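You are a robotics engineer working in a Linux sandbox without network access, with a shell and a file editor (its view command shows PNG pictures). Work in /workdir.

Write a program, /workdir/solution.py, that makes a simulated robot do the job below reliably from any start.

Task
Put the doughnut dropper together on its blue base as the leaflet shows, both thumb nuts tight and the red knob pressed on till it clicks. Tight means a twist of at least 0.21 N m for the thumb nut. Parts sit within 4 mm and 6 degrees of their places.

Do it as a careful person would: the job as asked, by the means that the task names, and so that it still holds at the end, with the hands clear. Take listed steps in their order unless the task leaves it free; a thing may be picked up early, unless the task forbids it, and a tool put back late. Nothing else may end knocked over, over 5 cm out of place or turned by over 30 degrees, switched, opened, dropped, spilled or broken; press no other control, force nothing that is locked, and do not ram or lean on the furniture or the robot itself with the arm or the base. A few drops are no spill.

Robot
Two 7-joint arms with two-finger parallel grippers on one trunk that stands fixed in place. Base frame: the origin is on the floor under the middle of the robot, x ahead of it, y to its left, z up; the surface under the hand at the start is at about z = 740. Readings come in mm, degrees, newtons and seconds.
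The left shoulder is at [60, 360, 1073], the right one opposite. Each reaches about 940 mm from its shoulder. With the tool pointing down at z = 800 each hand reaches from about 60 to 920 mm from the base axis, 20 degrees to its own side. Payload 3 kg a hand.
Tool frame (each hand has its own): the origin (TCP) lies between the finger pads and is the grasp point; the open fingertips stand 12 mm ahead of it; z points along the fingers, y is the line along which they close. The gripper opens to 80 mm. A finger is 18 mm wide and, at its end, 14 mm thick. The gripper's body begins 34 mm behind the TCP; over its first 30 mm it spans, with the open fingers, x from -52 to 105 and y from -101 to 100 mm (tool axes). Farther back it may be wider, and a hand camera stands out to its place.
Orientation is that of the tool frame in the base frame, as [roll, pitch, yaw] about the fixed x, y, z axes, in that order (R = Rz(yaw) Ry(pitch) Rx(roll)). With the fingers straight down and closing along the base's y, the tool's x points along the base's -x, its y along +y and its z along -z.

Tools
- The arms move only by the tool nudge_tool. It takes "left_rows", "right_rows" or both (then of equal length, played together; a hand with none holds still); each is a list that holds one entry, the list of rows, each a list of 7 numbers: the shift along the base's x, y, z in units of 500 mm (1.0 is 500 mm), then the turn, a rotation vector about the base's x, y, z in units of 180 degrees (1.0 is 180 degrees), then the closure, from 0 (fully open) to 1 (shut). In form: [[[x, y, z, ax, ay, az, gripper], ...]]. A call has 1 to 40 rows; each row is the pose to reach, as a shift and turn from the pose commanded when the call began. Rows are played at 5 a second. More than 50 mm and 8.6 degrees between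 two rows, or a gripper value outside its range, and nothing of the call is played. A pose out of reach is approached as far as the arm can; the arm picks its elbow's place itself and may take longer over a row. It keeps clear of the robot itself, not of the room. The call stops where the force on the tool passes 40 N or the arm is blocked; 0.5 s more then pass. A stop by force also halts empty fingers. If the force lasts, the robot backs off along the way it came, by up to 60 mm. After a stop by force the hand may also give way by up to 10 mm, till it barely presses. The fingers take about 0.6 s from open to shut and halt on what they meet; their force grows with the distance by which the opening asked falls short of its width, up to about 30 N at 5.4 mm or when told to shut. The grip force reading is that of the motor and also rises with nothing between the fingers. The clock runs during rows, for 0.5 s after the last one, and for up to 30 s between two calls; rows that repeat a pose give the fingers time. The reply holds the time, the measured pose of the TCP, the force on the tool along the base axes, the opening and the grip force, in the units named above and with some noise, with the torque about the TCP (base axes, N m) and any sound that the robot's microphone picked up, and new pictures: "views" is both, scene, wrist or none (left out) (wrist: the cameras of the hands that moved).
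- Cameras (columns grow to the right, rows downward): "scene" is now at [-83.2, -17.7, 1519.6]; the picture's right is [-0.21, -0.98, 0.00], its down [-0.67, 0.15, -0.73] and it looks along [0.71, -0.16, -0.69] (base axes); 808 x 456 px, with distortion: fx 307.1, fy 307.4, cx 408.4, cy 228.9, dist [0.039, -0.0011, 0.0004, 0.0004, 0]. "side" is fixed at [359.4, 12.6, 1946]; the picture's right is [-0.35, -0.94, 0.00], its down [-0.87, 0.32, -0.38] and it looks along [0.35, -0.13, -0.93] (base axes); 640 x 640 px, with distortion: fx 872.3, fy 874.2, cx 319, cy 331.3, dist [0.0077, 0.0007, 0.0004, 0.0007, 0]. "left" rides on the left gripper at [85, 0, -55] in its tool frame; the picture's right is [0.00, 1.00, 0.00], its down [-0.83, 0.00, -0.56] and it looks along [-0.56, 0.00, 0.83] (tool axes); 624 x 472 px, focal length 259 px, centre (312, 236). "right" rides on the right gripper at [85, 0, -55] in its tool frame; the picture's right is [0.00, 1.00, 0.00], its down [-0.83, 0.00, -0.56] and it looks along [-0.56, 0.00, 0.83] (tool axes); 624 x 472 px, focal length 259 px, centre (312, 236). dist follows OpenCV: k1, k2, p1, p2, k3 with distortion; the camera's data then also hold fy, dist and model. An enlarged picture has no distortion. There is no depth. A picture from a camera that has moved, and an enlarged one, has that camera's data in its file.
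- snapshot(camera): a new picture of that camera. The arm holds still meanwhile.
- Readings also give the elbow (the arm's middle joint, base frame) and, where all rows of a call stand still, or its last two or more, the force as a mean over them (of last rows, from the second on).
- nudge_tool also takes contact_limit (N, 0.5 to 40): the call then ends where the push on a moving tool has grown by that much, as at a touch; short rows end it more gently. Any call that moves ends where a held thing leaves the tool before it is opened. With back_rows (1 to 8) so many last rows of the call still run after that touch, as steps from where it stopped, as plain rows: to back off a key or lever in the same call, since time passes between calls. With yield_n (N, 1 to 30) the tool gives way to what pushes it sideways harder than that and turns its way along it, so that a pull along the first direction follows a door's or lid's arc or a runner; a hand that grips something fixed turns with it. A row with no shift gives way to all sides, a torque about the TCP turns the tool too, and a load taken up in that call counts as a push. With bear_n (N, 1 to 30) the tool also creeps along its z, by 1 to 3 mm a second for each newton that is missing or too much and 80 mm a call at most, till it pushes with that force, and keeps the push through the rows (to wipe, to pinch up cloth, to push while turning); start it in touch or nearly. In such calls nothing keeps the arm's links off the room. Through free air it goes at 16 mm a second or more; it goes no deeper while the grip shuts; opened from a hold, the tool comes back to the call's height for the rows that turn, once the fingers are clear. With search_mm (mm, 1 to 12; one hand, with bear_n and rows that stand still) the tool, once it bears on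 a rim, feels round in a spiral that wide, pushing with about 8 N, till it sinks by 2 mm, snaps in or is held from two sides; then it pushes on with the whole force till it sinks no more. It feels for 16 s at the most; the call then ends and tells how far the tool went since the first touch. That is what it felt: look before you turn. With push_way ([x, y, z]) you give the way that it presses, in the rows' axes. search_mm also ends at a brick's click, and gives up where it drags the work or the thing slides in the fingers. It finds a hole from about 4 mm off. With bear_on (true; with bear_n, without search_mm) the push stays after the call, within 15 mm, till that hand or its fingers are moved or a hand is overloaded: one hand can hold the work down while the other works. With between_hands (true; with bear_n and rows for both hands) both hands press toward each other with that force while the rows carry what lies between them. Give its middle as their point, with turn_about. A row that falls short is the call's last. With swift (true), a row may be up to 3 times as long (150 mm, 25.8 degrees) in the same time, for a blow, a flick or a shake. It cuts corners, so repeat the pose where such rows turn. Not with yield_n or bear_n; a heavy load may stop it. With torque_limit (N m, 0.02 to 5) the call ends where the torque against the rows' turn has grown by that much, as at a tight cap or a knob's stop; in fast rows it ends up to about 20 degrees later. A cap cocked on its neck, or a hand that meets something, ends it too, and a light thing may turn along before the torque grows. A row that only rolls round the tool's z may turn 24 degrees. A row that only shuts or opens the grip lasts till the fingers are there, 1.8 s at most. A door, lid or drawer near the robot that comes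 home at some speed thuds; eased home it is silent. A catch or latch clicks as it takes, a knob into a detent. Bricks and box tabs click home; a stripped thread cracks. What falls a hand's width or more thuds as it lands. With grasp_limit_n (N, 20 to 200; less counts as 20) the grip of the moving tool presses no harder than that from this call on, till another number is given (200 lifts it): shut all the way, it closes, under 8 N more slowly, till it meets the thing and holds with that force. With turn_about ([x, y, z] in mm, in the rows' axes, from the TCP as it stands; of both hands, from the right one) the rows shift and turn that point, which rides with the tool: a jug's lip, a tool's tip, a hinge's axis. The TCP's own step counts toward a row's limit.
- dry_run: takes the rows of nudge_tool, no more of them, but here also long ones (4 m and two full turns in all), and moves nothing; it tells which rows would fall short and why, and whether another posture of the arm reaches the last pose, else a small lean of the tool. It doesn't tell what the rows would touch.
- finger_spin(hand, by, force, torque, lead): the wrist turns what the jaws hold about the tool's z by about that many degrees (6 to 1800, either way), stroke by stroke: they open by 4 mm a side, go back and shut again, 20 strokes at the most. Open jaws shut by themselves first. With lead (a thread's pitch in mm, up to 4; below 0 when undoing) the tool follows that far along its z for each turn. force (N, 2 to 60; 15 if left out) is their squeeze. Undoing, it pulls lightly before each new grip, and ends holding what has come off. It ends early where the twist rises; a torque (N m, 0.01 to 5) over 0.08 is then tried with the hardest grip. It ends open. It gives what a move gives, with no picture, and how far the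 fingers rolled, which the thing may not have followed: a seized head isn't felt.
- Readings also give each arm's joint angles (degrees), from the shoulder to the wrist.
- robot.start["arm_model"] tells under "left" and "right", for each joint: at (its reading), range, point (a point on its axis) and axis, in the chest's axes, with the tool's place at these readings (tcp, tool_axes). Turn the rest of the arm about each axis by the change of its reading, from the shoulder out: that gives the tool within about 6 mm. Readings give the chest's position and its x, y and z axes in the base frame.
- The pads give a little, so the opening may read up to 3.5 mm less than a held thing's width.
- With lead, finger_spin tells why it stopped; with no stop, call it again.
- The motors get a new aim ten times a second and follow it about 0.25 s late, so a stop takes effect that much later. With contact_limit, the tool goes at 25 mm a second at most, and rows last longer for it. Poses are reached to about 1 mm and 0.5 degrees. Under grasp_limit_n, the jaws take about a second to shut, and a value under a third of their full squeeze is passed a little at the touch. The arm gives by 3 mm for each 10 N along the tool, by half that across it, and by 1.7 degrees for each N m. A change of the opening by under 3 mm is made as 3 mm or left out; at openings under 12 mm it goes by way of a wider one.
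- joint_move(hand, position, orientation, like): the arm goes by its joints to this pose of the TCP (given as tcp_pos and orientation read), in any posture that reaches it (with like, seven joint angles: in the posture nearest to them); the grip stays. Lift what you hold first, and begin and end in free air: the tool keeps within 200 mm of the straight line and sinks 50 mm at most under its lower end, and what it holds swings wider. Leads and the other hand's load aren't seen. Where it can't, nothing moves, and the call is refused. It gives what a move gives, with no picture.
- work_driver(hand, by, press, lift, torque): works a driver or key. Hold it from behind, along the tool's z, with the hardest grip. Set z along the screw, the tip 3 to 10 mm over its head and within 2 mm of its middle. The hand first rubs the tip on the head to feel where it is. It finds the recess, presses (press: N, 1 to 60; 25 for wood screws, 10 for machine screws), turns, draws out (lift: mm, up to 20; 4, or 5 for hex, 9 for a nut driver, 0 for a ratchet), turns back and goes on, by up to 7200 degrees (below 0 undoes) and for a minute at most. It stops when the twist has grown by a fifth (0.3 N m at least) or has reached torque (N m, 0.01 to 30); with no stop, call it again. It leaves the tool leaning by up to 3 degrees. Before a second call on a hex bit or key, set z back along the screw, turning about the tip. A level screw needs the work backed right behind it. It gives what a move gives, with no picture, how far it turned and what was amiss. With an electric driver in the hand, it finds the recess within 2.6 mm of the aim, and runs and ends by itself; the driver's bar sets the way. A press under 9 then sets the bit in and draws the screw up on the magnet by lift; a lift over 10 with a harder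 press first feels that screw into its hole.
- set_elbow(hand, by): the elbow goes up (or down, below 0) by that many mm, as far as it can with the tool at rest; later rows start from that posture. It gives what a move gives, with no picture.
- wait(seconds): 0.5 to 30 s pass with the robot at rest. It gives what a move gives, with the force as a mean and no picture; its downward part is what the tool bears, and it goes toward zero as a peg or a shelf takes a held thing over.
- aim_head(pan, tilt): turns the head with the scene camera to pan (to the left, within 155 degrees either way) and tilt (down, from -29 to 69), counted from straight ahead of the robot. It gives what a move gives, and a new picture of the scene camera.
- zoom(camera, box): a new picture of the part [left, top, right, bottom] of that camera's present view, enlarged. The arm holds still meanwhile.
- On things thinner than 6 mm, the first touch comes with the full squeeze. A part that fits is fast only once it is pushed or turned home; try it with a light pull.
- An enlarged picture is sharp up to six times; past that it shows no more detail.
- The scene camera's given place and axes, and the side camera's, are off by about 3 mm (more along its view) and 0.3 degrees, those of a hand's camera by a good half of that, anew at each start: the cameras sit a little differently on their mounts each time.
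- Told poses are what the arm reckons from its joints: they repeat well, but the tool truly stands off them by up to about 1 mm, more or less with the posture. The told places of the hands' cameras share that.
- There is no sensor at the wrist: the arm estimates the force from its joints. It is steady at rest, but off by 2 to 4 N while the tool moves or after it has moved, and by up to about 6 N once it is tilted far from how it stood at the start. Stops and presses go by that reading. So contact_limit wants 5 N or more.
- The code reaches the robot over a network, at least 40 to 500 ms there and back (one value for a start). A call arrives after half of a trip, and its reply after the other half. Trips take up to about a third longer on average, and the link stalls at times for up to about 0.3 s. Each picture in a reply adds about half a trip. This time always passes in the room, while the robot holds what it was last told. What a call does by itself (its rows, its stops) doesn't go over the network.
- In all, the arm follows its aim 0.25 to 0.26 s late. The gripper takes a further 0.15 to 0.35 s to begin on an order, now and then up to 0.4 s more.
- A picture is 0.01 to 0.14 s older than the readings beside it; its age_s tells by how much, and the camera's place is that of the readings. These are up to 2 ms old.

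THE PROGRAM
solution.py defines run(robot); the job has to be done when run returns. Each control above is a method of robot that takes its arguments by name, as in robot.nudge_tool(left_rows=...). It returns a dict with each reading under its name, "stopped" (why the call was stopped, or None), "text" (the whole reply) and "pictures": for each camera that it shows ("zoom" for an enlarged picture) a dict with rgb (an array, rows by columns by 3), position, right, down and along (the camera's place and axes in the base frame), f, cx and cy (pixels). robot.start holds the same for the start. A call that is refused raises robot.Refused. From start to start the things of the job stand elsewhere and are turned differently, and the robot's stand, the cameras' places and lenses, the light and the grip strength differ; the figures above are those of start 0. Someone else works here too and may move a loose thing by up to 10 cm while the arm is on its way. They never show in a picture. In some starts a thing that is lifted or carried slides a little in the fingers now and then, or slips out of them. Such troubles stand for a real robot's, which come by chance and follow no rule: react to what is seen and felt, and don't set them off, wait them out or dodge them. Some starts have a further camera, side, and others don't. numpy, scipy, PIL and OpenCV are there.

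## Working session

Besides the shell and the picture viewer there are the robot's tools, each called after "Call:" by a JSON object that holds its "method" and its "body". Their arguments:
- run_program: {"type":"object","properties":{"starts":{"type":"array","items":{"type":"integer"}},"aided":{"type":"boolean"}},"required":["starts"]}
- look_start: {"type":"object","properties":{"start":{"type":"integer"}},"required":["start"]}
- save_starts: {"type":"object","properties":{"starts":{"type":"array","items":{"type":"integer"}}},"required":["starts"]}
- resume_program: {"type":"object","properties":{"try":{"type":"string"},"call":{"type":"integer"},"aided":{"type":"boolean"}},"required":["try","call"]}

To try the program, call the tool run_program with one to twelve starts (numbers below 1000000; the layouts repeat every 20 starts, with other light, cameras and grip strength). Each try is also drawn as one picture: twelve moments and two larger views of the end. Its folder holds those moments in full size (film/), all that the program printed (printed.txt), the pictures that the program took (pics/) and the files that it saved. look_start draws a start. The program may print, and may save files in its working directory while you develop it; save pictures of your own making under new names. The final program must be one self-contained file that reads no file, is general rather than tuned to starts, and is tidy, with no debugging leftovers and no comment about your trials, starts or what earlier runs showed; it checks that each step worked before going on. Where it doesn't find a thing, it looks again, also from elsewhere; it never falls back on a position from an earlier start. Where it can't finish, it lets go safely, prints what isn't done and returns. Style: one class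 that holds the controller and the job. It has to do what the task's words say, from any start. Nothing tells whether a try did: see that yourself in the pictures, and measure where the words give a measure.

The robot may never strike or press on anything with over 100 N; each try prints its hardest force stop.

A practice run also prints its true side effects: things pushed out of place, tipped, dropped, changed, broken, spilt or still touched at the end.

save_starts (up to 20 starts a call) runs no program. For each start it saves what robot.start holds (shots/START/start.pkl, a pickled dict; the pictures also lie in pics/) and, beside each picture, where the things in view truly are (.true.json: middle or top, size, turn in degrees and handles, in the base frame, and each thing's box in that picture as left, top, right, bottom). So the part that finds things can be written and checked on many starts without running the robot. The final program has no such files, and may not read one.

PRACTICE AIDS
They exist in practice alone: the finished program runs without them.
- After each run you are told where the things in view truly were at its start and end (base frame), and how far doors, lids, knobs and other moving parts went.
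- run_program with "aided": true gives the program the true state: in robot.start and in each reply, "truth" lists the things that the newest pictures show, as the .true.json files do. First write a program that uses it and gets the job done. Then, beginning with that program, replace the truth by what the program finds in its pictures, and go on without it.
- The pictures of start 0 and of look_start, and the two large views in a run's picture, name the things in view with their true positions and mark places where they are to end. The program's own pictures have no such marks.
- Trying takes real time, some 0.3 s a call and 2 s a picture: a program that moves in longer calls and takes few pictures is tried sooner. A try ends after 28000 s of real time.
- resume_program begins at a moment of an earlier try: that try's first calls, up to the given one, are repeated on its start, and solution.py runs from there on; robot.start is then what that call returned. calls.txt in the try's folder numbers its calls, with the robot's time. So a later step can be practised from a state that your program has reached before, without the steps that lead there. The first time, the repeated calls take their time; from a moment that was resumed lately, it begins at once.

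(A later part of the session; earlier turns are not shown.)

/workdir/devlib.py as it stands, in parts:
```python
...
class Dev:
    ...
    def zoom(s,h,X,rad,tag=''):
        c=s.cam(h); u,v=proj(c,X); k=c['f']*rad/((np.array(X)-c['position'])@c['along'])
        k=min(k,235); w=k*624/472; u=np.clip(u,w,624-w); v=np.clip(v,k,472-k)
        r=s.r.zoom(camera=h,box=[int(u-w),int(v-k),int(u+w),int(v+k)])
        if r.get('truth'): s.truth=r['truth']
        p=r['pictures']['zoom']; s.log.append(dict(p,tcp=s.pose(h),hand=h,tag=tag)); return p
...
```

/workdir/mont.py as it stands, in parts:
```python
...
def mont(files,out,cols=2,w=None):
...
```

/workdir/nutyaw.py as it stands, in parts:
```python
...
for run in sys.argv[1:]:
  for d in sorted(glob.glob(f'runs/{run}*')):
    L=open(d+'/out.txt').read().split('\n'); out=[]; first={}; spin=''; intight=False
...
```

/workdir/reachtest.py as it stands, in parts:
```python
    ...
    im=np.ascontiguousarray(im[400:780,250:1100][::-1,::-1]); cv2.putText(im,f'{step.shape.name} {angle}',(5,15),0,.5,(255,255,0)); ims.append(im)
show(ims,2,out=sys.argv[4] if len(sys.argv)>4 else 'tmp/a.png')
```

Call:
{"method": "run_program", "body": {"starts": [215,219,222,214], "aided": true}}

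```text
start 215: the program ran to its end; ended at 1226 s after 354 calls; force stops 0; side effects: none; picture: runs/027_start215/film.png
truly, at the start (base frame, mm): dropper base middle [762.0, -127.0, 807.0], turned -91.0 degrees; drip pan middle [716.0, 163.0, 764.0], turned -91.0 degrees; bridge plate middle [701.0, -382.0, 770.0], turned -91.0 degrees; forming sleeve middle [795.0, -298.0, 774.0], turned -91.0 degrees; batter hopper middle [841.0, 127.0, 795.0], turned -91.0 degrees; dropper plunger middle [818.0, -453.0, 839.0], turned -1.0 degrees; spacer tube middle [754.0, 28.0, 787.0], turned -91.0 degrees; spacer tube middle [814.0, 27.0, 787.0], turned -91.0 degrees; plunger knob middle [794.0, -378.0, 766.0], turned 179.0 degrees; thumb nut middle [690.0, 74.0, 760.0], turned 179.0 degrees; thumb nut middle [689.0, 14.0, 760.0], turned 179.0 degrees
truly, at the end (base frame, mm): dropper base middle [762.0, -127.0, 807.0], turned -91.0 degrees; drip pan middle [763.0, -127.0, 779.0], turned -122.0 degrees; bridge plate middle [761.0, -127.0, 841.0], turned -91.0 degrees; forming sleeve middle [761.0, -128.0, 834.0], turned -46.0 degrees; batter hopper middle [762.0, -128.0, 887.0], turned -62.0 degrees; dropper plunger middle [762.0, -128.0, 898.0], turned 89.0 degrees; spacer tube middle [760.0, -207.0, 802.0], turned -122.0 degrees; spacer tube middle [762.0, -47.0, 802.0], turned -137.0 degrees; plunger knob middle [762.0, -128.0, 989.0], turned -166.0 degrees; thumb nut middle [763.0, -47.0, 853.0], turned 142.0 degrees; thumb nut middle [761.0, -207.0, 853.0], turned -172.0 degrees
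The dropper is put together.

start 219: the program ran to its end; ended at 1175 s after 389 calls; force stops 0; side effects: none; picture: runs/027_start219/film.png
truly, at the start (base frame, mm): dropper base middle [770.0, -118.0, 807.0], turned -90.0 degrees; drip pan middle [720.0, 172.0, 764.0], turned -90.0 degrees; bridge plate middle [712.0, -373.0, 770.0], turned -90.0 degrees; forming sleeve middle [805.0, -288.0, 774.0], turned -90.0 degrees; batter hopper middle [845.0, 137.0, 795.0], turned -90.0 degrees; dropper plunger middle [830.0, -443.0, 839.0], turned 0.0 degrees; spacer tube middle [760.0, 37.0, 787.0], turned -90.0 degrees; spacer tube middle [820.0, 37.0, 787.0], turned -90.0 degrees; plunger knob middle [805.0, -368.0, 766.0], turned 180.0 degrees; thumb nut middle [695.0, 82.0, 760.0], turned -180.0 degrees; thumb nut middle [695.0, 22.0, 760.0], turned -180.0 degrees
truly, at the end (base frame, mm): dropper base middle [770.0, -118.0, 807.0], turned -90.0 degrees; drip pan middle [770.0, -118.0, 779.0], turned -135.0 degrees; bridge plate middle [770.0, -118.0, 841.0], turned -90.0 degrees; forming sleeve middle [770.0, -119.0, 834.0], turned -30.0 degrees; batter hopper middle [770.0, -120.0, 887.0], turned -60.0 degrees; dropper plunger middle [770.0, -118.0, 898.0], turned 90.0 degrees; spacer tube middle [769.0, -198.0, 802.0], turned -141.0 degrees; spacer tube middle [770.0, -38.0, 802.0], turned -149.0 degrees; plunger knob middle [770.0, -118.0, 989.0], turned -150.0 degrees; thumb nut middle [770.0, -38.0, 853.0], turned 157.0 degrees; thumb nut middle [770.0, -198.0, 853.0], turned 112.0 degrees
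Trouble in the task to fit the spacer tube: it slipped out of the fingers.
The dropper is put together.

start 222: the program ran to its end; ended at 1086 s after 349 calls; force stops 0; side effects: none; picture: runs/027_start222/film.png
truly, at the start (base frame, mm): dropper base middle [745.0, -222.0, 807.0], turned -92.0 degrees; drip pan middle [708.0, 70.0, 764.0], turned -92.0 degrees; bridge plate middle [677.0, -474.0, 770.0], turned -92.0 degrees; forming sleeve middle [773.0, -393.0, 774.0], turned -92.0 degrees; batter hopper middle [831.0, 30.0, 795.0], turned -92.0 degrees; dropper plunger middle [792.0, -549.0, 839.0], turned -2.0 degrees; spacer tube middle [742.0, -66.0, 787.0], turned -92.0 degrees; spacer tube middle [802.0, -69.0, 787.0], turned -92.0 degrees; plunger knob middle [770.0, -473.0, 766.0], turned 178.0 degrees; thumb nut middle [679.0, -19.0, 760.0], turned 178.0 degrees; thumb nut middle [676.0, -79.0, 760.0], turned 178.0 degrees
truly, at the end (base frame, mm): dropper base middle [745.0, -222.0, 807.0], turned -92.0 degrees; drip pan middle [745.0, -222.0, 779.0], turned -95.0 degrees; bridge plate middle [746.0, -222.0, 841.0], turned -92.0 degrees; forming sleeve middle [746.0, -221.0, 834.0], turned -29.0 degrees; batter hopper middle [746.0, -221.0, 887.0], turned 161.0 degrees; dropper plunger middle [746.0, -222.0, 898.0], turned 87.0 degrees; spacer tube middle [742.0, -302.0, 802.0], turned -110.0 degrees; spacer tube middle [749.0, -142.0, 802.0], turned -94.0 degrees; plunger knob middle [746.0, -222.0, 989.0], turned -156.0 degrees; thumb nut middle [749.0, -142.0, 853.0], turned 136.0 degrees; thumb nut middle [742.0, -302.0, 853.0], turned -176.0 degrees
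truly, parts that move: pedal bin lid turns from 0 (shut) to 94 (open) degrees: -0 at the start, -0 to -0 on the way, -0 at the end
Trouble in the task to fit the forming sleeve: it slipped out of the fingers.
The dropper is put together.

start 214: the program ran to its end; ended at 1254 s after 414 calls; force stops 0; side effects: none; picture: runs/027_start214/film.png
truly, at the start (base frame, mm): dropper base middle [746.0, -122.0, 807.0], turned -91.0 degrees; drip pan middle [702.0, 169.0, 764.0], turned -91.0 degrees; bridge plate middle [683.0, -375.0, 770.0], turned -91.0 degrees; forming sleeve middle [777.0, -292.0, 774.0], turned -91.0 degrees; batter hopper middle [826.0, 132.0, 795.0], turned -91.0 degrees; dropper plunger middle [799.0, -448.0, 839.0], turned -1.0 degrees; spacer tube middle [739.0, 34.0, 787.0], turned -91.0 degrees; spacer tube middle [799.0, 32.0, 787.0], turned -91.0 degrees; plunger knob middle [776.0, -372.0, 766.0], turned 179.0 degrees; thumb nut middle [675.0, 80.0, 760.0], turned 179.0 degrees; thumb nut middle [674.0, 20.0, 760.0], turned 179.0 degrees; doughnut dropper board middle [806.0, -123.0, 762.0], turned -91.0 degrees
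truly, at the end (base frame, mm): dropper base middle [745.0, -122.0, 807.0], turned -91.0 degrees; drip pan middle [746.0, -122.0, 779.0], turned -153.0 degrees; bridge plate middle [746.0, -121.0, 841.0], turned -91.0 degrees; forming sleeve middle [747.0, -122.0, 834.0], turned -91.0 degrees; batter hopper middle [747.0, -123.0, 887.0], turned -64.0 degrees; dropper plunger middle [747.0, -122.0, 898.0], turned 89.0 degrees; spacer tube middle [745.0, -202.0, 802.0], turned -107.0 degrees; spacer tube middle [747.0, -42.0, 802.0], turned -159.0 degrees; plunger knob middle [747.0, -122.0, 989.0], turned 178.0 degrees; thumb nut middle [747.0, -42.0, 853.0], turned 158.0 degrees; thumb nut middle [744.0, -202.0, 853.0], turned 83.0 degrees
truly, parts that move: pedal bin lid turns from 0 (shut) to 94 (open) degrees: -0 at the start, -0 to -0 on the way, -0 at the end
Trouble in the task to fit the thumb nut: it slipped out of the fingers.
Trouble in the task to fit the knob: it slipped out of the fingers.
The dropper is put together.
```

```bash
cd /workdir; python3 nutyaw.py 027; for r in 027_start215 027_start219 027_start222 027_start214; do echo $r; grep -E "INJECT|TRUTH moved|TROUBLE|STAGE|make_way|-> inspect|left the tool|END" runs/$r/out.txt | cut -c1-170; done; ls runs/026_start222/pics/*.png | sed 's/.*\///' | tr '\n' ' '
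```

```text
runs/027_start214 
   nut0 y0 196 z 860.0: 1040>321 1035>278 
   nut1 y0 269 z 860.0: 1030>310 1030>258
runs/027_start215 
   nut0 y0 -60 z 860.0: 1040>321 1030>266 
   nut1 y0 254 z 860.0: 1030>309 1030>263
runs/027_start219 
   nut0 y0 225 z 860.0: 1040>320 992>235 
   nut1 y0 -90 z 860.0: 1030>310 956>177
runs/027_start222 
   nut0 y0 -62 z 860.0: 1050>330 1050>300 
   nut1 y0 252 z 860.0: 1030>308 1030>254
027_start215
[167]      TRUTH moved thumb nut [761.0, -207.0, 853.0] yaw -57.0 tilt 0
[226]      TRUTH moved thumb nut [763.0, -47.0, 853.0] yaw -100.0 tilt 0
[354] END real 1214
027_start219
[54]       . nudge_tool r 4  t 125.2 [760.5  36.8 863. ] o 0.0 F [0.4, 1.0, -0.5] q [ 27  58   3  61   3  53 -34] elb [ 337 -216 1169] stopped in row 4 (right hand): the 
[54]    TROUBLE it slipped out of the fingers
[66]     -> inspect True
[188]      TRUTH moved thumb nut [770.0, -198.0, 853.0] yaw -100.0 tilt 0
[246]      TRUTH moved thumb nut [770.0, -38.0, 853.0] yaw 3.0 tilt 0
[389] END real 1196
027_start222
[154]      TRUTH moved thumb nut [742.0, -302.0, 853.0] yaw -95.0 tilt 0
[210]      TRUTH moved thumb nut [749.0, -142.0, 853.0] yaw -94.0 tilt 0
[235]       . nudge_tool r 16  t 818.9 [ 758.6 -375.3  917.6] o 0.0 F [-1.4, 0.7, -0.8] q [ 12  37 -17  90  12  55  16] elb [ 312 -329 1279] stopped in row 3 (right hand)
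[235]    TROUBLE it slipped out of the fingers
[244]     -> inspect True
[349] END real 1118
027_start214
[145]       . nudge_tool r 10  t 325.8 [ 683.5 -200.4  901.2] o 0.0 F [-0.7, 1.6, 0.0] q [ 22  28  -9 105   6  47 -19] elb [ 270 -287 1312] heard: thud | stopped in row 5
[145]    TROUBLE it slipped out of the fingers
[154]     -> inspect True
[190]      TRUTH moved thumb nut [744.0, -202.0, 853.0] yaw -173.0 tilt 0
[249]      TRUTH moved thumb nut [747.0, -42.0, 853.0] yaw -80.0 tilt 0
[349]       . nudge_tool r 16  t 1083.3 [ 713.5 -250.8  913. ] o 0.0 F [-1.0, -0.1, 0.5] q [ 15  30  -6 101   4  49 -14] elb [ 283 -310 1307] heard: thud | stopped in row
[349]    TROUBLE it slipped out of the fingers
[358]     -> inspect False
[369]     -> inspect True
[414] END real 1315
000_left.png 000_right.png 000_scene.png 000_side.png 002_zoom.png 003_zoom.png 005_zoom.png 006_zoom.png 013_zoom.png 014_zoom.png 019_zoom.png 026_zoom.png 033_zoom.png 044_zoom.png 048_zoom.png 049_zoom.png 050_zoom.png 060_zoom.png 063_zoom.png 073_zoom.png 077_zoom.png 078_zoom.png 079_zoom.png 080_zoom.png 090_zoom.png 093_zoom.png 102_zoom.png 105_zoom.png 106_zoom.png 107_zoom.png 108_zoom.png 120_zoom.png 122_zoom.png 134_zoom.png 138_zoom.png 140_zoom.png 142_zoom.png 151_zoom.png 154_zoom.png 160_zoom.png 166_zoom.png 169_zoom.png 175_zoom.png 180_zoom.png 183_zoom.png 189_zoom.png 195_zoom.png 201_zoom.png 205_zoom.png 206_zoom.png 207_zoom.png 208_zoom.png 216_zoom.png 218_zoom.png 219_zoom.png 229_zoom.png 230_zoom.png 240_zoom.png 241_zoom.png 250_zoom.png 251_zoom.png 263_zoom.png 271_zoom.png 274_zoom.png 275_zoom.png 276_zoom.png 277_zoom.png 288_zoom.png 290_zoom.png 291_zoom.png 301_zoom.png 302_zoom.png 311_zoom.png 312_zoom.png 325_zoom.png 337_zoom.png 340_zoom.png 342_zoom.png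 346_zoom.png 349_zoom.png 351_zoom.png 353_zoom.png 360_zoom.png 363_zoom.png 364_zoom.png 365_zoom.png 373_zoom.png 376_zoom.png 387_zoom.png 390_zoom.png 391_zoom.png 392_zoom.png 398_zoom.png 400_zoom.png 406_zoom.png 409_zoom.png 410_zoom.png 412_zoom.png 420_zoom.png 422_zoom.png 428_zoom.png 431_zoom.png 432_zoom.png 433_zoom.png 434_zoom.png 435_zoom.png 442_zoom.png 444_zoom.png 445_zoom.png 454_zoom.png 455_zoom.png 464_zoom.png 465_zoom.png 
```

```bash
cd /workdir; cat mont.py; grep -c zoom runs/026_start222/calls.txt; grep -n zoom runs/026_start222/calls.txt | awk -F: '{print NR": "$2}' | sed -n 75,95p | tr '\n' ';'; echo;  grep -n -E "zoom|joint" runs/026_start219/calls.txt | awk -F: '{print $2}' | tr '\n' ';'
```

```text
import sys, cv2, numpy as np
def mont(files,out,cols=2,w=None):
    ims=[cv2.imread(f) if isinstance(f,str) else f for f in files]
    if w: ims=[cv2.resize(i,(w,int(i.shape[0]*w/i.shape[1])),interpolation=cv2.INTER_AREA if w<i.shape[1] else cv2.INTER_CUBIC) for i in ims]
    H=max(i.shape[0] for i in ims); W=max(i.shape[1] for i in ims)
    rows=(len(ims)+cols-1)//cols
    M=np.zeros((rows*H,cols*W,3),np.uint8)
    for k,i in enumerate(ims):
        M[k//cols*H:k//cols*H+i.shape[0],k%cols*W:k%cols*W+i.shape[1]]=i
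        if isinstance(files[k],str): cv2.putText(M,files[k].split('/')[-1][:-4],(k%cols*W+4,k//cols*H+14),0,0.5,(0,255,0),1)
    cv2.imwrite(out,M)
if __name__=='__main__':
    mont(sys.argv[4:],sys.argv[1],int(sys.argv[2]),int(sys.argv[3]) or None)
109
75: 299 1073.9 s zoom;76: 302 1084.9 s zoom;77: 304 1089.8 s zoom;78: 306 1124.2 s zoom;79: 312 1138.0 s zoom;80: 315 1147.4 s zoom;81: 316 1148.8 s zoom;82: 317 1149.8 s zoom;83: 325 1162.9 s zoom;84: 328 1174.6 s zoom;85: 338 1199.6 s zoom;86: 341 1209.2 s zoom;87: 342 1210.1 s zoom;88: 343 1211.0 s zoom;89: 349 1221.2 s zoom;90: 351 1228.0 s zoom;91: 357 1238.5 s zoom;92: 360 1253.8 s zoom;93: 361 1260.7 s zoom;94: 362 1261.8 s zoom;95: 370 1282.0 s zoom;
2 1.3 s zoom;3 1.6 s zoom;5 3.2 s zoom;6 3.5 s zoom;8 10.1 s joint_move;10 16.1 s joint_move;11 16.3 s zoom;12 22.5 s zoom;13 40.6 s joint_move;15 44.5 s zoom;17 49.5 s joint_move;19 54.5 s zoom;21 64.1 s joint_move;24 70.5 s zoom;27 79.0 s joint_move;34 91.6 s zoom;37 98.3 s zoom;38 99.0 s zoom;39 99.5 s zoom;45 107.9 s zoom;47 115.0 s zoom;49 123.4 s joint_move;57 143.4 s joint_move;58 143.6 s zoom;59 147.7 s joint_move;61 152.3 s zoom;63 157.9 s joint_move;66 167.2 s zoom;69 189.0 s joint_move;71 194.1 s zoom;73 202.8 s joint_move;79 213.5 s zoom;82 221.1 s zoom;83 221.8 s zoom;84 222.3 s zoom;85 222.7 s zoom;93 240.4 s joint_move;95 244.6 s zoom;97 255.3 s joint_move;98 258.5 s joint_move;100 263.2 s zoom;106 274.4 s zoom;108 278.4 s zoom;109 279.1 s zoom;110 279.7 s zoom;111 280.1 s zoom;119 299.0 s joint_move;121 303.9 s zoom;123 313.0 s joint_move;124 316.2 s joint_move;126 321.3 s zoom;132 330.5 s zoom;135 340.6 s zoom;137 345.5 s zoom;139 347.9 s zoom;145 363.6 s joint_move;147 368.0 s zoom;149 375.7 s joint_move;151 380.8 s zoom;153 388.2 s joint_move;160 399.9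 s zoom;163 406.8 s zoom;164 407.3 s zoom;165 407.8 s zoom;166 408.2 s zoom;172 416.9 s zoom;174 418.9 s zoom;175 419.5 s zoom;184 498.2 s zoom;185 498.7 s zoom;193 575.9 s joint_move;195 579.8 s zoom;196 580.4 s zoom;207 661.9 s joint_move;209 667.3 s zoom;211 675.5 s joint_move;219 696.9 s joint_move;220 697.1 s zoom;221 701.0 s joint_move;223 706.3 s zoom;225 712.5 s joint_move;227 717.8 s zoom;229 751.8 s zoom;231 761.4 s joint_move;237 772.8 s zoom;240 779.4 s zoom;241 780.3 s zoom;242 781.1 s zoom;243 781.6 s zoom;250 795.2 s joint_move;252 799.7 s zoom;254 805.3 s joint_move;256 809.8 s zoom;257 810.7 s zoom;266 890.1 s zoom;267 891.0 s zoom;276 968.9 s zoom;277 969.8 s zoom;287 1029.2 s joint_move;289 1033.9 s zoom;299 1058.4 s joint_move;300 1058.6 s zoom;301 1063.3 s joint_move;303 1067.6 s zoom;305 1072.3 s zoom;307 1109.4 s joint_move;308 1109.6 s zoom;309 1115.7 s joint_move;311 1119.9 s zoom;313 1124.6 s zoom;315 1158.8 s zoom;321 1171.2 s zoom;324 1178.2 s zoom;325 1179.4 s zoom;326 1180.3 s zoom;333 1192.1 s zoom;335 1201.6 s joint_move;336 1204.8 s joint_move;338 1209.2 s zoom;344 1219.2 s zoom;347 1228.4 s zoom;348 1229.2 s zoom;349 1230.0 s zoom;357 1242.2 s zoom;359 1251.5 s joint_move;360 1254.7 s joint_move;362 1258.9 s zoom;368 1268.5 s zoom;371 1283.3 s zoom;372 1289.9 s zoom;373 1290.8 s zoom;381 1312.6 s joint_move;383 1316.0 s zoom;385 1328.6 s joint_move;387 1333.4 s zoom;393 1346.8 s zoom;396 1355.4 s zoom;397 1356.4 s zoom;398 1357.4 s zoom;399 1358.6 s zoom;400 1359.2 s zoom;406 1370.9 s joint_move;408 1374.3 s zoom;410 1378.9 s joint_move;412 1382.3 s zoom;413 1383.2 s zoom;422 1400.5 s joint_move;424 1403.9 s zoom;425 1404.7 s zoom;429 1414.1 s joint_move;
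```

```bash
cd /workdir; cat > callpics.py <<'E'
"""callpics.py RUN from to -> tmp/a.png of the zoom pictures between these calls"""
import sys,glob,cv2
from mont import mont
def pics(run):
    d=glob.glob(f'runs/{run}*')[0]
    calls=[int(l.split()[0]) for l in open(d+'/calls.txt') if 'zoom' in l]
    return dict(zip(calls,sorted(glob.glob(d+'/pics/*zoom.png'))))
if __name__=='__main__':
    P=pics(sys.argv[1]); ims=[]
    for n,f in P.items():
        if int(sys.argv[2])<=n<=int(sys.argv[3]):
            im=cv2.imread(f); cv2.putText(im,str(n),(4,22),0,.8,(0,255,0),2); ims.append(im)
    mont(ims,sys.argv[4] if len(sys.argv)>4 else 'tmp/a.png',3,480)
E
python3 callpics.py 026_start222 278 313 tmp/a.png; python3 callpics.py 026_start219 287 322 tmp/b.png
```

```text
(no output)
```

View /workdir/tmp/a.png

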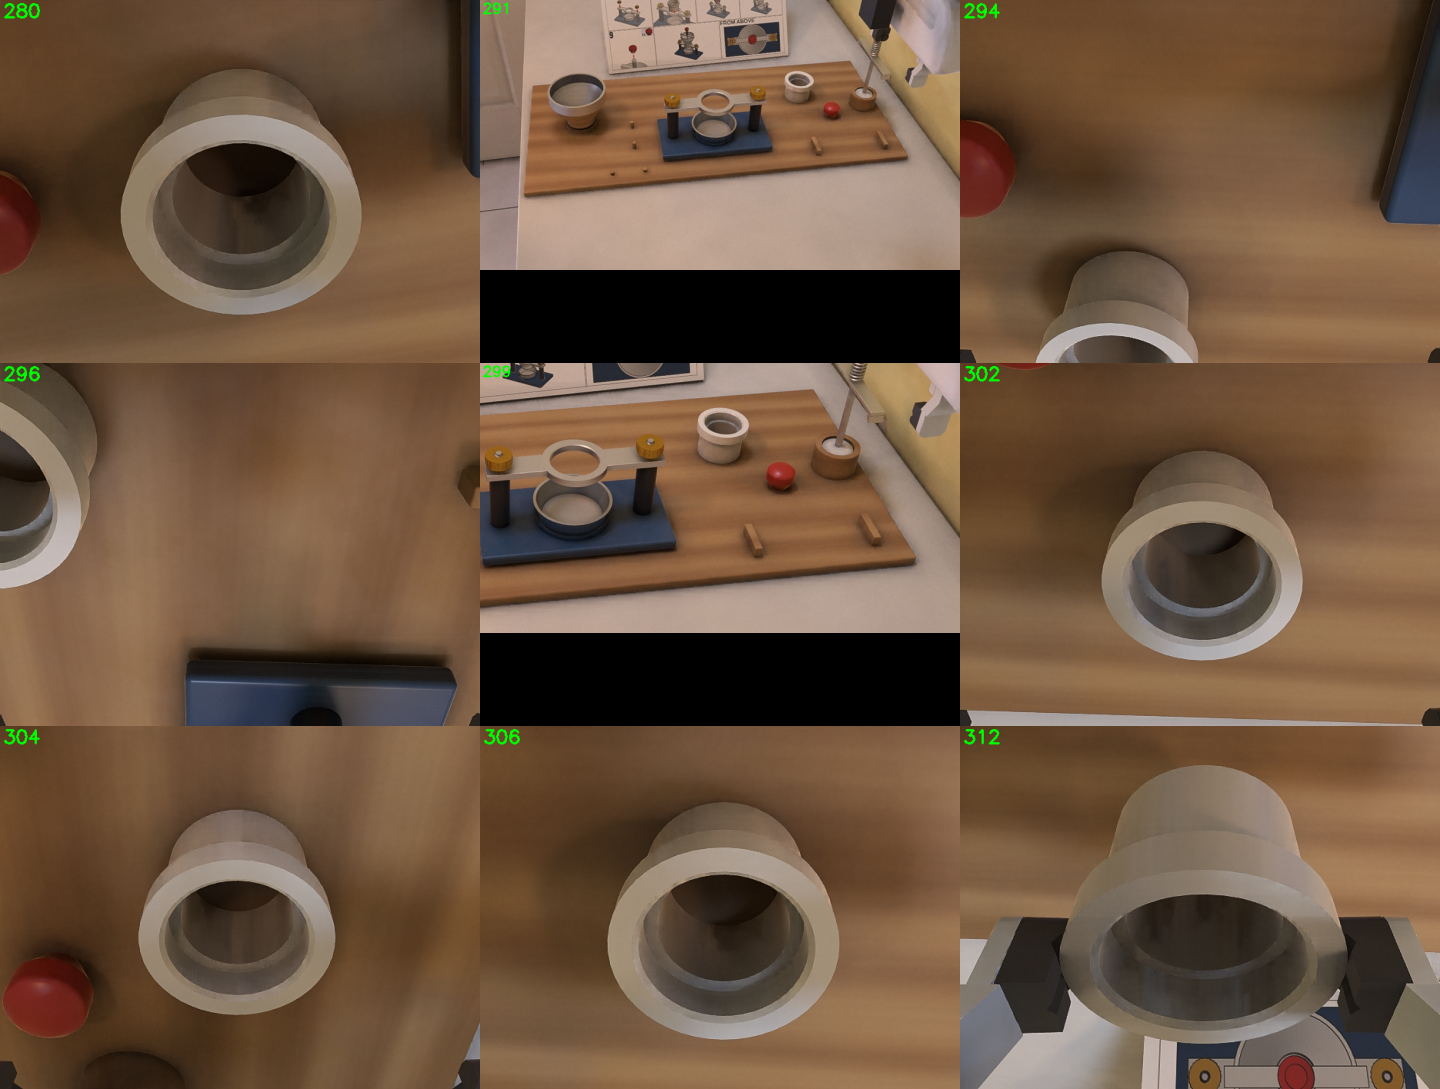

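View /workdir/tmp/b.png

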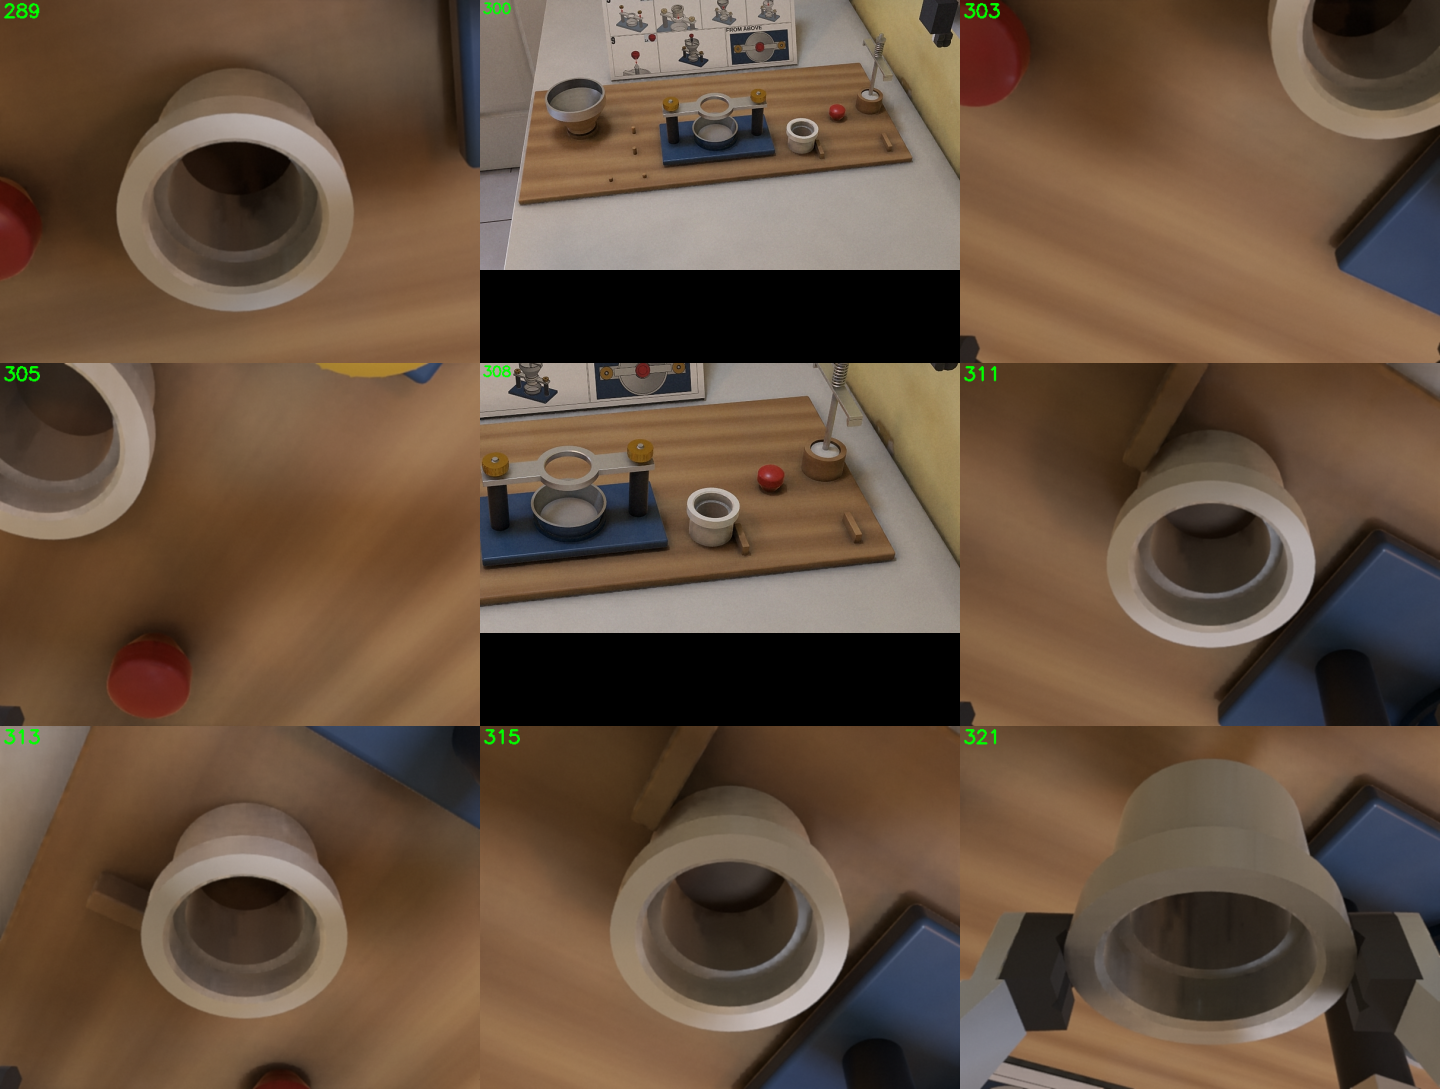

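```bash
cd /workdir; for r in 027_start215 027_start219 027_start222 027_start214; do echo $r; grep finger_spin runs/$r/out.txt | sed -E 's/ q \[[^]]*\] elb \[[^]]*\]//; s/ +/ /g' | cut -c1-330; done
```

```text
027_start215
[157] . finger_spin r {'lead': 1.25, 'by': 1800, 'torque': 0.25} t 457.0 [ 760.9 -207.2 866.7] o 42.5 F [0.9, -0.9, -0.9] fingers rolled: 1040.0 | strokes: 7
[167] . finger_spin r {'lead': 1.25, 'by': np.float64(1040.5455505803984), 'torque': 0.25} t 537.7 [ 760.8 -207.9 864. ] o 42.8 F [0.9, -0.7, -0.1] fingers rolled: 1030.0 | strokes: 7
[177] . finger_spin r {'lead': 1.25, 'by': 150, 'force': 60, 'torque': 0.3} t 571.7 [ 760.3 -207.4 862.2] o 42.8 F [0.2, -0.1, -0.2] fingers rolled: 86.0 | strokes: 3 | stopped: the twist at the wrist rose to the torque asked for
[178] . finger_spin r {'lead': 1.25, 'by': 150, 'force': 60, 'torque': 0.3} t 596.5 [ 760.4 -207.8 862.3] o 41.8 F [-0.4, -0.1, 0.6] fingers rolled: 63.0 | strokes: 3 | stopped: the twist at the wrist rose to the torque asked for
[179] . finger_spin r {'lead': 1.25, 'by': 150, 'force': 60, 'torque': 0.3} t 609.6 [ 760.4 -207.8 862.2] o 41.8 F [-1.0, -1.0, -0.6] fingers rolled: 0.0 | strokes: 2 | stopped: the twist at the wrist rose to the torque asked for
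[216] . finger_spin r {'lead': 1.25, 'by': 1800, 'torque': 0.25} t 758.8 [762.9 -47.1 865. ] o 42.5 F [0.2, 0.0, 0.2] fingers rolled: 1030.0 | strokes: 7
[226] . finger_spin r {'lead': 1.25, 'by': np.float64(1153.4994489663295), 'torque': 0.25} t 839.4 [762.9 -47.1 862.7] o 41.8 F [0.9, 0.4, -0.7] fingers rolled: 1030.0 | strokes: 7
[236] . finger_spin r {'lead': 1.25, 'by': 150, 'force': 60, 'torque': 0.3} t 873.4 [763. -47.8 861.7] o 42.8 F [0.5, 0.1, -0.6] fingers rolled: 86.0 | strokes: 3 | stopped: the twist at the wrist rose to the torque asked for
[237] . finger_spin r {'lead': 1.25, 'by': 150, 'force': 60, 'torque': 0.3} t 911.1 [763.2 -47.1 861.8] o 41.8 F [0.1, -0.6, -0.7] fingers rolled: 150.0 | strokes: 5
[238] . finger_spin r {'lead': 1.25, 'by': 150, 'force': 60, 'torque': 0.3} t 931.0 [762.3 -47.1 861.3] o 41.8 F [-0.5, -0.5, 0.2] fingers rolled: 1.0 | strokes: 2 | stopped: the twist at the wrist rose to the torque asked for
[239] . finger_spin r {'lead': 1.25, 'by': 150, 'force': 60, 'torque': 0.3} t 944.0 [761.7 -46.6 861.2] o 41.8 F [1.6, -1.3, -0.5] fingers rolled: 1.0 | strokes: 2 | stopped: the twist at the wrist rose to the torque asked for
027_start219
[178] . finger_spin r {'lead': 1.25, 'by': 1800, 'torque': 0.25} t 471.8 [ 770.2 -198.1 866.1] o 41.8 F [-0.8, -0.9, -0.2] fingers rolled: 1040.0 | strokes: 7
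[188] . finger_spin r {'lead': 1.25, 'by': np.float64(992.4933498108876), 'torque': 0.25} t 550.3 [ 770.1 -198.7 864.7] o 42.4 F [1.4, 0.7, 0.0] fingers rolled: 992.0 | strokes: 7
[197] . finger_spin r {'lead': 1.25, 'by': 150, 'force': 60, 'torque': 0.3} t 588.3 [ 769.7 -198.3 863.4] o 41.6 F [0.8, 0.3, 0.4] fingers rolled: 130.0 | strokes: 4 | stopped: the twist at the wrist rose to the torque asked for
[198] . finger_spin r {'lead': 1.25, 'by': 150, 'force': 60, 'torque': 0.3} t 601.0 [ 769.7 -198.3 863.4] o 41.6 F [1.1, -1.1, 0.5] fingers rolled: 1.0 | strokes: 2 | stopped: the twist at the wrist rose to the torque asked for
[199] . finger_spin r {'lead': 1.25, 'by': 150, 'force': 60, 'torque': 0.3} t 613.9 [ 769.7 -198.3 863.3] o 41.8 F [0.7, 0.8, -0.4] fingers rolled: 1.0 | strokes: 2 | stopped: the twist at the wrist rose to the torque asked for
[236] . finger_spin r {'lead': 1.25, 'by': 1800, 'torque': 0.25} t 752.8 [769.6 -37.8 867.8] o 41.8 F [1.5, 0.3, -0.2] fingers rolled: 1030.0 | strokes: 7
[246] . finger_spin r {'lead': 1.25, 'by': np.float64(955.9853099315442), 'torque': 0.25} t 831.3 [770.2 -38.3 862.7] o 42.8 F [0.3, 0.5, -0.2] fingers rolled: 956.0 | strokes: 7
[257] . finger_spin r {'lead': 1.25, 'by': 150, 'force': 60, 'torque': 0.3} t 866.6 [769.9 -38.1 862.3] o 41.6 F [1.8, 1.2, -0.1] fingers rolled: 150.0 | strokes: 3
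[258] . finger_spin r {'lead': 1.25, 'by': 150, 'force': 60, 'torque': 0.3} t 881.8 [769.9 -38.1 862.1] o 41.6 F [1.1, -0.5, -0.4] fingers rolled: 41.0 | strokes: 2 | stopped: the twist at the wrist rose to the torque asked for
[259] . finger_spin r {'lead': 1.25, 'by': 150, 'force': 60, 'torque': 0.3} t 894.6 [769.8 -38.1 862. ] o 41.6 F [0.2, 0.4, 1.0] fingers rolled: 2.0 | strokes: 2 | stopped: the twist at the wrist rose to the torque asked for
[260] . finger_spin r {'lead': 1.25, 'by': 150, 'force': 60, 'torque': 0.3} t 909.5 [769.9 -38.1 861.8] o 41.6 F [1.7, 0.1, 0.0] fingers rolled: 31.0 | strokes: 2 | stopped: the twist at the wrist rose to the torque asked for
027_start222
[144] . finger_spin r {'lead': 1.25, 'by': 1800, 'torque': 0.25} t 375.8 [ 741.3 -302.1 867. ] o 42.5 F [0.4, -0.3, 0.7] fingers rolled: 1050.0 | strokes: 7
[154] . finger_spin r {'lead': 1.25, 'by': np.float64(1195.877426864321), 'torque': 0.25} t 457.9 [ 741.7 -301.5 863.1] o 42.5 F [0.0, -0.1, -0.6] fingers rolled: 1050.0 | strokes: 7
[164] . finger_spin r {'lead': 1.25, 'by': 150, 'force': 60, 'torque': 0.3} t 489.8 [ 741.4 -300.5 861.9] o 42.7 F [1.1, 1.2, -0.2] fingers rolled: 85.0 | strokes: 3 | stopped: the twist at the wrist rose to the torque asked for
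[165] . finger_spin r {'lead': 1.25, 'by': 150, 'force': 60, 'torque': 0.3} t 502.8 [ 741.5 -300.5 861.9] o 41.5 F [-1.0, 0.1, -0.2] fingers rolled: 1.0 | strokes: 2 | stopped: the twist at the wrist rose to the torque asked for
[166] . finger_spin r {'lead': 1.25, 'by': 150, 'force': 60, 'torque': 0.3} t 515.6 [ 741.6 -300.8 861.9] o 41.5 F [-2.4, 0.4, 0.3] fingers rolled: 1.0 | strokes: 2 | stopped: the twist at the wrist rose to the torque asked for
[200] . finger_spin r {'lead': 1.25, 'by': 1800, 'torque': 0.25} t 641.7 [ 748.1 -141.8 867.1] o 41.8 F [-1.9, -0.5, -0.4] fingers rolled: 1030.0 | strokes: 7
[210] . finger_spin r {'lead': 1.25, 'by': np.float64(1304.3946899559742), 'torque': 0.25} t 722.0 [ 748.5 -141.8 862.9] o 43.2 F [-0.6, -0.5, -0.1] fingers rolled: 1030.0 | strokes: 7
[220] . finger_spin r {'lead': 1.25, 'by': 150, 'force': 60, 'torque': 0.3} t 762.6 [ 748.7 -141.8 861.8] o 42.7 F [-0.4, -0.5, -1.1] fingers rolled: 130.0 | strokes: 4 | stopped: the twist at the wrist rose to the torque asked for
[221] . finger_spin r {'lead': 1.25, 'by': 150, 'force': 60, 'torque': 0.3} t 775.8 [ 748.7 -141.8 861.8] o 41.5 F [-1.0, -1.3, -1.1] fingers rolled: 1.0 | strokes: 2 | stopped: the twist at the wrist rose to the torque asked for
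[222] . finger_spin r {'lead': 1.25, 'by': 150, 'force': 60, 'torque': 0.3} t 789.2 [ 748.7 -141.8 861.8] o 41.5 F [-0.3, -0.4, 0.1] fingers rolled: 1.0 | strokes: 2 | stopped: the twist at the wrist rose to the torque asked for
027_start214
[180] . finger_spin r {'lead': 1.25, 'by': 1800, 'torque': 0.25} t 462.4 [ 744.4 -201.4 866.9] o 41.8 F [0.9, -0.2, 1.5] fingers rolled: 1040.0 | strokes: 7
[190] . finger_spin r {'lead': 1.25, 'by': np.float64(1035.11993380067), 'torque': 0.25} t 541.7 [ 744.3 -201.4 862.6] o 42.4 F [-0.8, 0.1, 2.4] fingers rolled: 1035.0 | strokes: 7
[200] . finger_spin r {'lead': 1.25, 'by': 150, 'force': 60, 'torque': 0.3} t 571.9 [ 743.8 -201.5 863.2] o 42.7 F [0.9, 1.6, 0.7] fingers rolled: 102.0 | strokes: 3 | stopped: the twist at the wrist rose to the torque asked for
[201] . finger_spin r {'lead': 1.25, 'by': 150, 'force': 60, 'torque': 0.3} t 585.0 [ 743.8 -201.6 863.1] o 41.8 F [-0.4, 0.2, 1.4] fingers rolled: 1.0 | strokes: 2 | stopped: the twist at the wrist rose to the torque asked for
[202] . finger_spin r {'lead': 1.25, 'by': 150, 'force': 60, 'torque': 0.3} t 597.7 [ 743.7 -201.5 863. ] o 41.8 F [-0.3, -0.1, -0.8] fingers rolled: 1.0 | strokes: 2 | stopped: the twist at the wrist rose to the torque asked for
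[239] . finger_spin r {'lead': 1.25, 'by': 1800, 'torque': 0.25} t 729.7 [747. -41.9 865.9] o 41.8 F [-0.1, 0.8, -0.7] fingers rolled: 1030.0 | strokes: 7
[249] . finger_spin r {'lead': 1.25, 'by': np.float64(1107.246921521939), 'torque': 0.25} t 808.5 [746.7 -42.5 863.3] o 42.4 F [0.1, -1.2, 1.3] fingers rolled: 1030.0 | strokes: 7
[259] . finger_spin r {'lead': 1.25, 'by': 150, 'force': 60, 'torque': 0.3} t 847.4 [746.7 -41.5 862.4] o 42.7 F [-0.3, -0.7, 1.9] fingers rolled: 130.0 | strokes: 4 | stopped: the twist at the wrist rose to the torque asked for
[260] . finger_spin r {'lead': 1.25, 'by': 150, 'force': 60, 'torque': 0.3} t 874.1 [746.5 -41.6 862.6] o 41.8 F [-1.8, 1.3, 1.7] fingers rolled: 110.0 | strokes: 4 | stopped: the twist at the wrist rose to the torque asked for
[261] . finger_spin r {'lead': 1.25, 'by': 150, 'force': 60, 'torque': 0.3} t 886.9 [746.4 -41.6 862.5] o 41.8 F [-0.2, -0.4, 0.6] fingers rolled: 1.0 | strokes: 2 | stopped: the twist at the wrist rose to the torque asked for
```

```bash
cd /workdir; python3 callpics.py 026_start215 20 100 tmp/a.png; sed -n 20,110p runs/026_start215/calls.txt | awk '{printf "%s:%s:%s ", $1,$2,substr($4,1,2)}'
```

```text
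20:68.5:nu 21:70.2:nu 22:70.7:zo 23:77.5:nu 24:79.1:nu 25:80.3:jo 26:85.7:nu 27:87.5:nu 28:88.6:nu 29:90.6:nu 30:92.4:nu 31:94.2:nu 32:94.8:zo 33:99.3:nu 34:102.0:nu 35:102.5:zo 36:103.6:zo 37:107.4:nu 38:107.9:zo 39:109.0:zo 40:110.4:zo 41:111.3:zo 42:112.4:zo 43:115.2:nu 44:116.8:nu 45:118.4:nu 46:120.0:nu 47:121.6:nu 48:123.2:nu 49:125.5:nu 50:125.9:zo 51:127.7:nu 52:129.7:nu 53:134.1:nu 54:137.5:jo 55:138.0:zo 56:142.6:jo 57:146.9:nu 58:147.4:zo 59:152.1:nu 60:153.2:jo 61:157.5:nu 62:158.0:zo 63:182.8:nu 64:183.3:zo 65:189.2:nu 66:190.7:jo 67:195.7:nu 68:196.9:nu 69:199.1:nu 70:200.8:nu 71:202.6:nu 72:203.1:zo 73:206.0:nu 74:206.5:zo 75:207.6:zo 76:208.5:zo 77:211.3:nu 78:212.8:nu 79:214.4:nu 80:216.0:nu 81:218.2:nu 82:219.7:nu 83:221.9:nu 84:222.3:zo 85:229.8:nu 86:230.3:zo 87:238.5:nu 88:239.9:jo 89:245.1:nu 90:246.3:nu 91:248.4:nu 92:250.2:nu 93:252.0:nu 94:252.5:zo 95:257.4:nu 96:260.5:nu 97:261.0:zo 98:262.1:zo 99:263.1:zo 100:263.9:zo 101:266.6:nu 102:271.8:nu 103:273.4:nu 104:274.9:nu 105:279.8:nu 106:281.1:jo 107:285.4:nu 108:285.9:zo 109:294.0:nu 110:297.4:jo 
```

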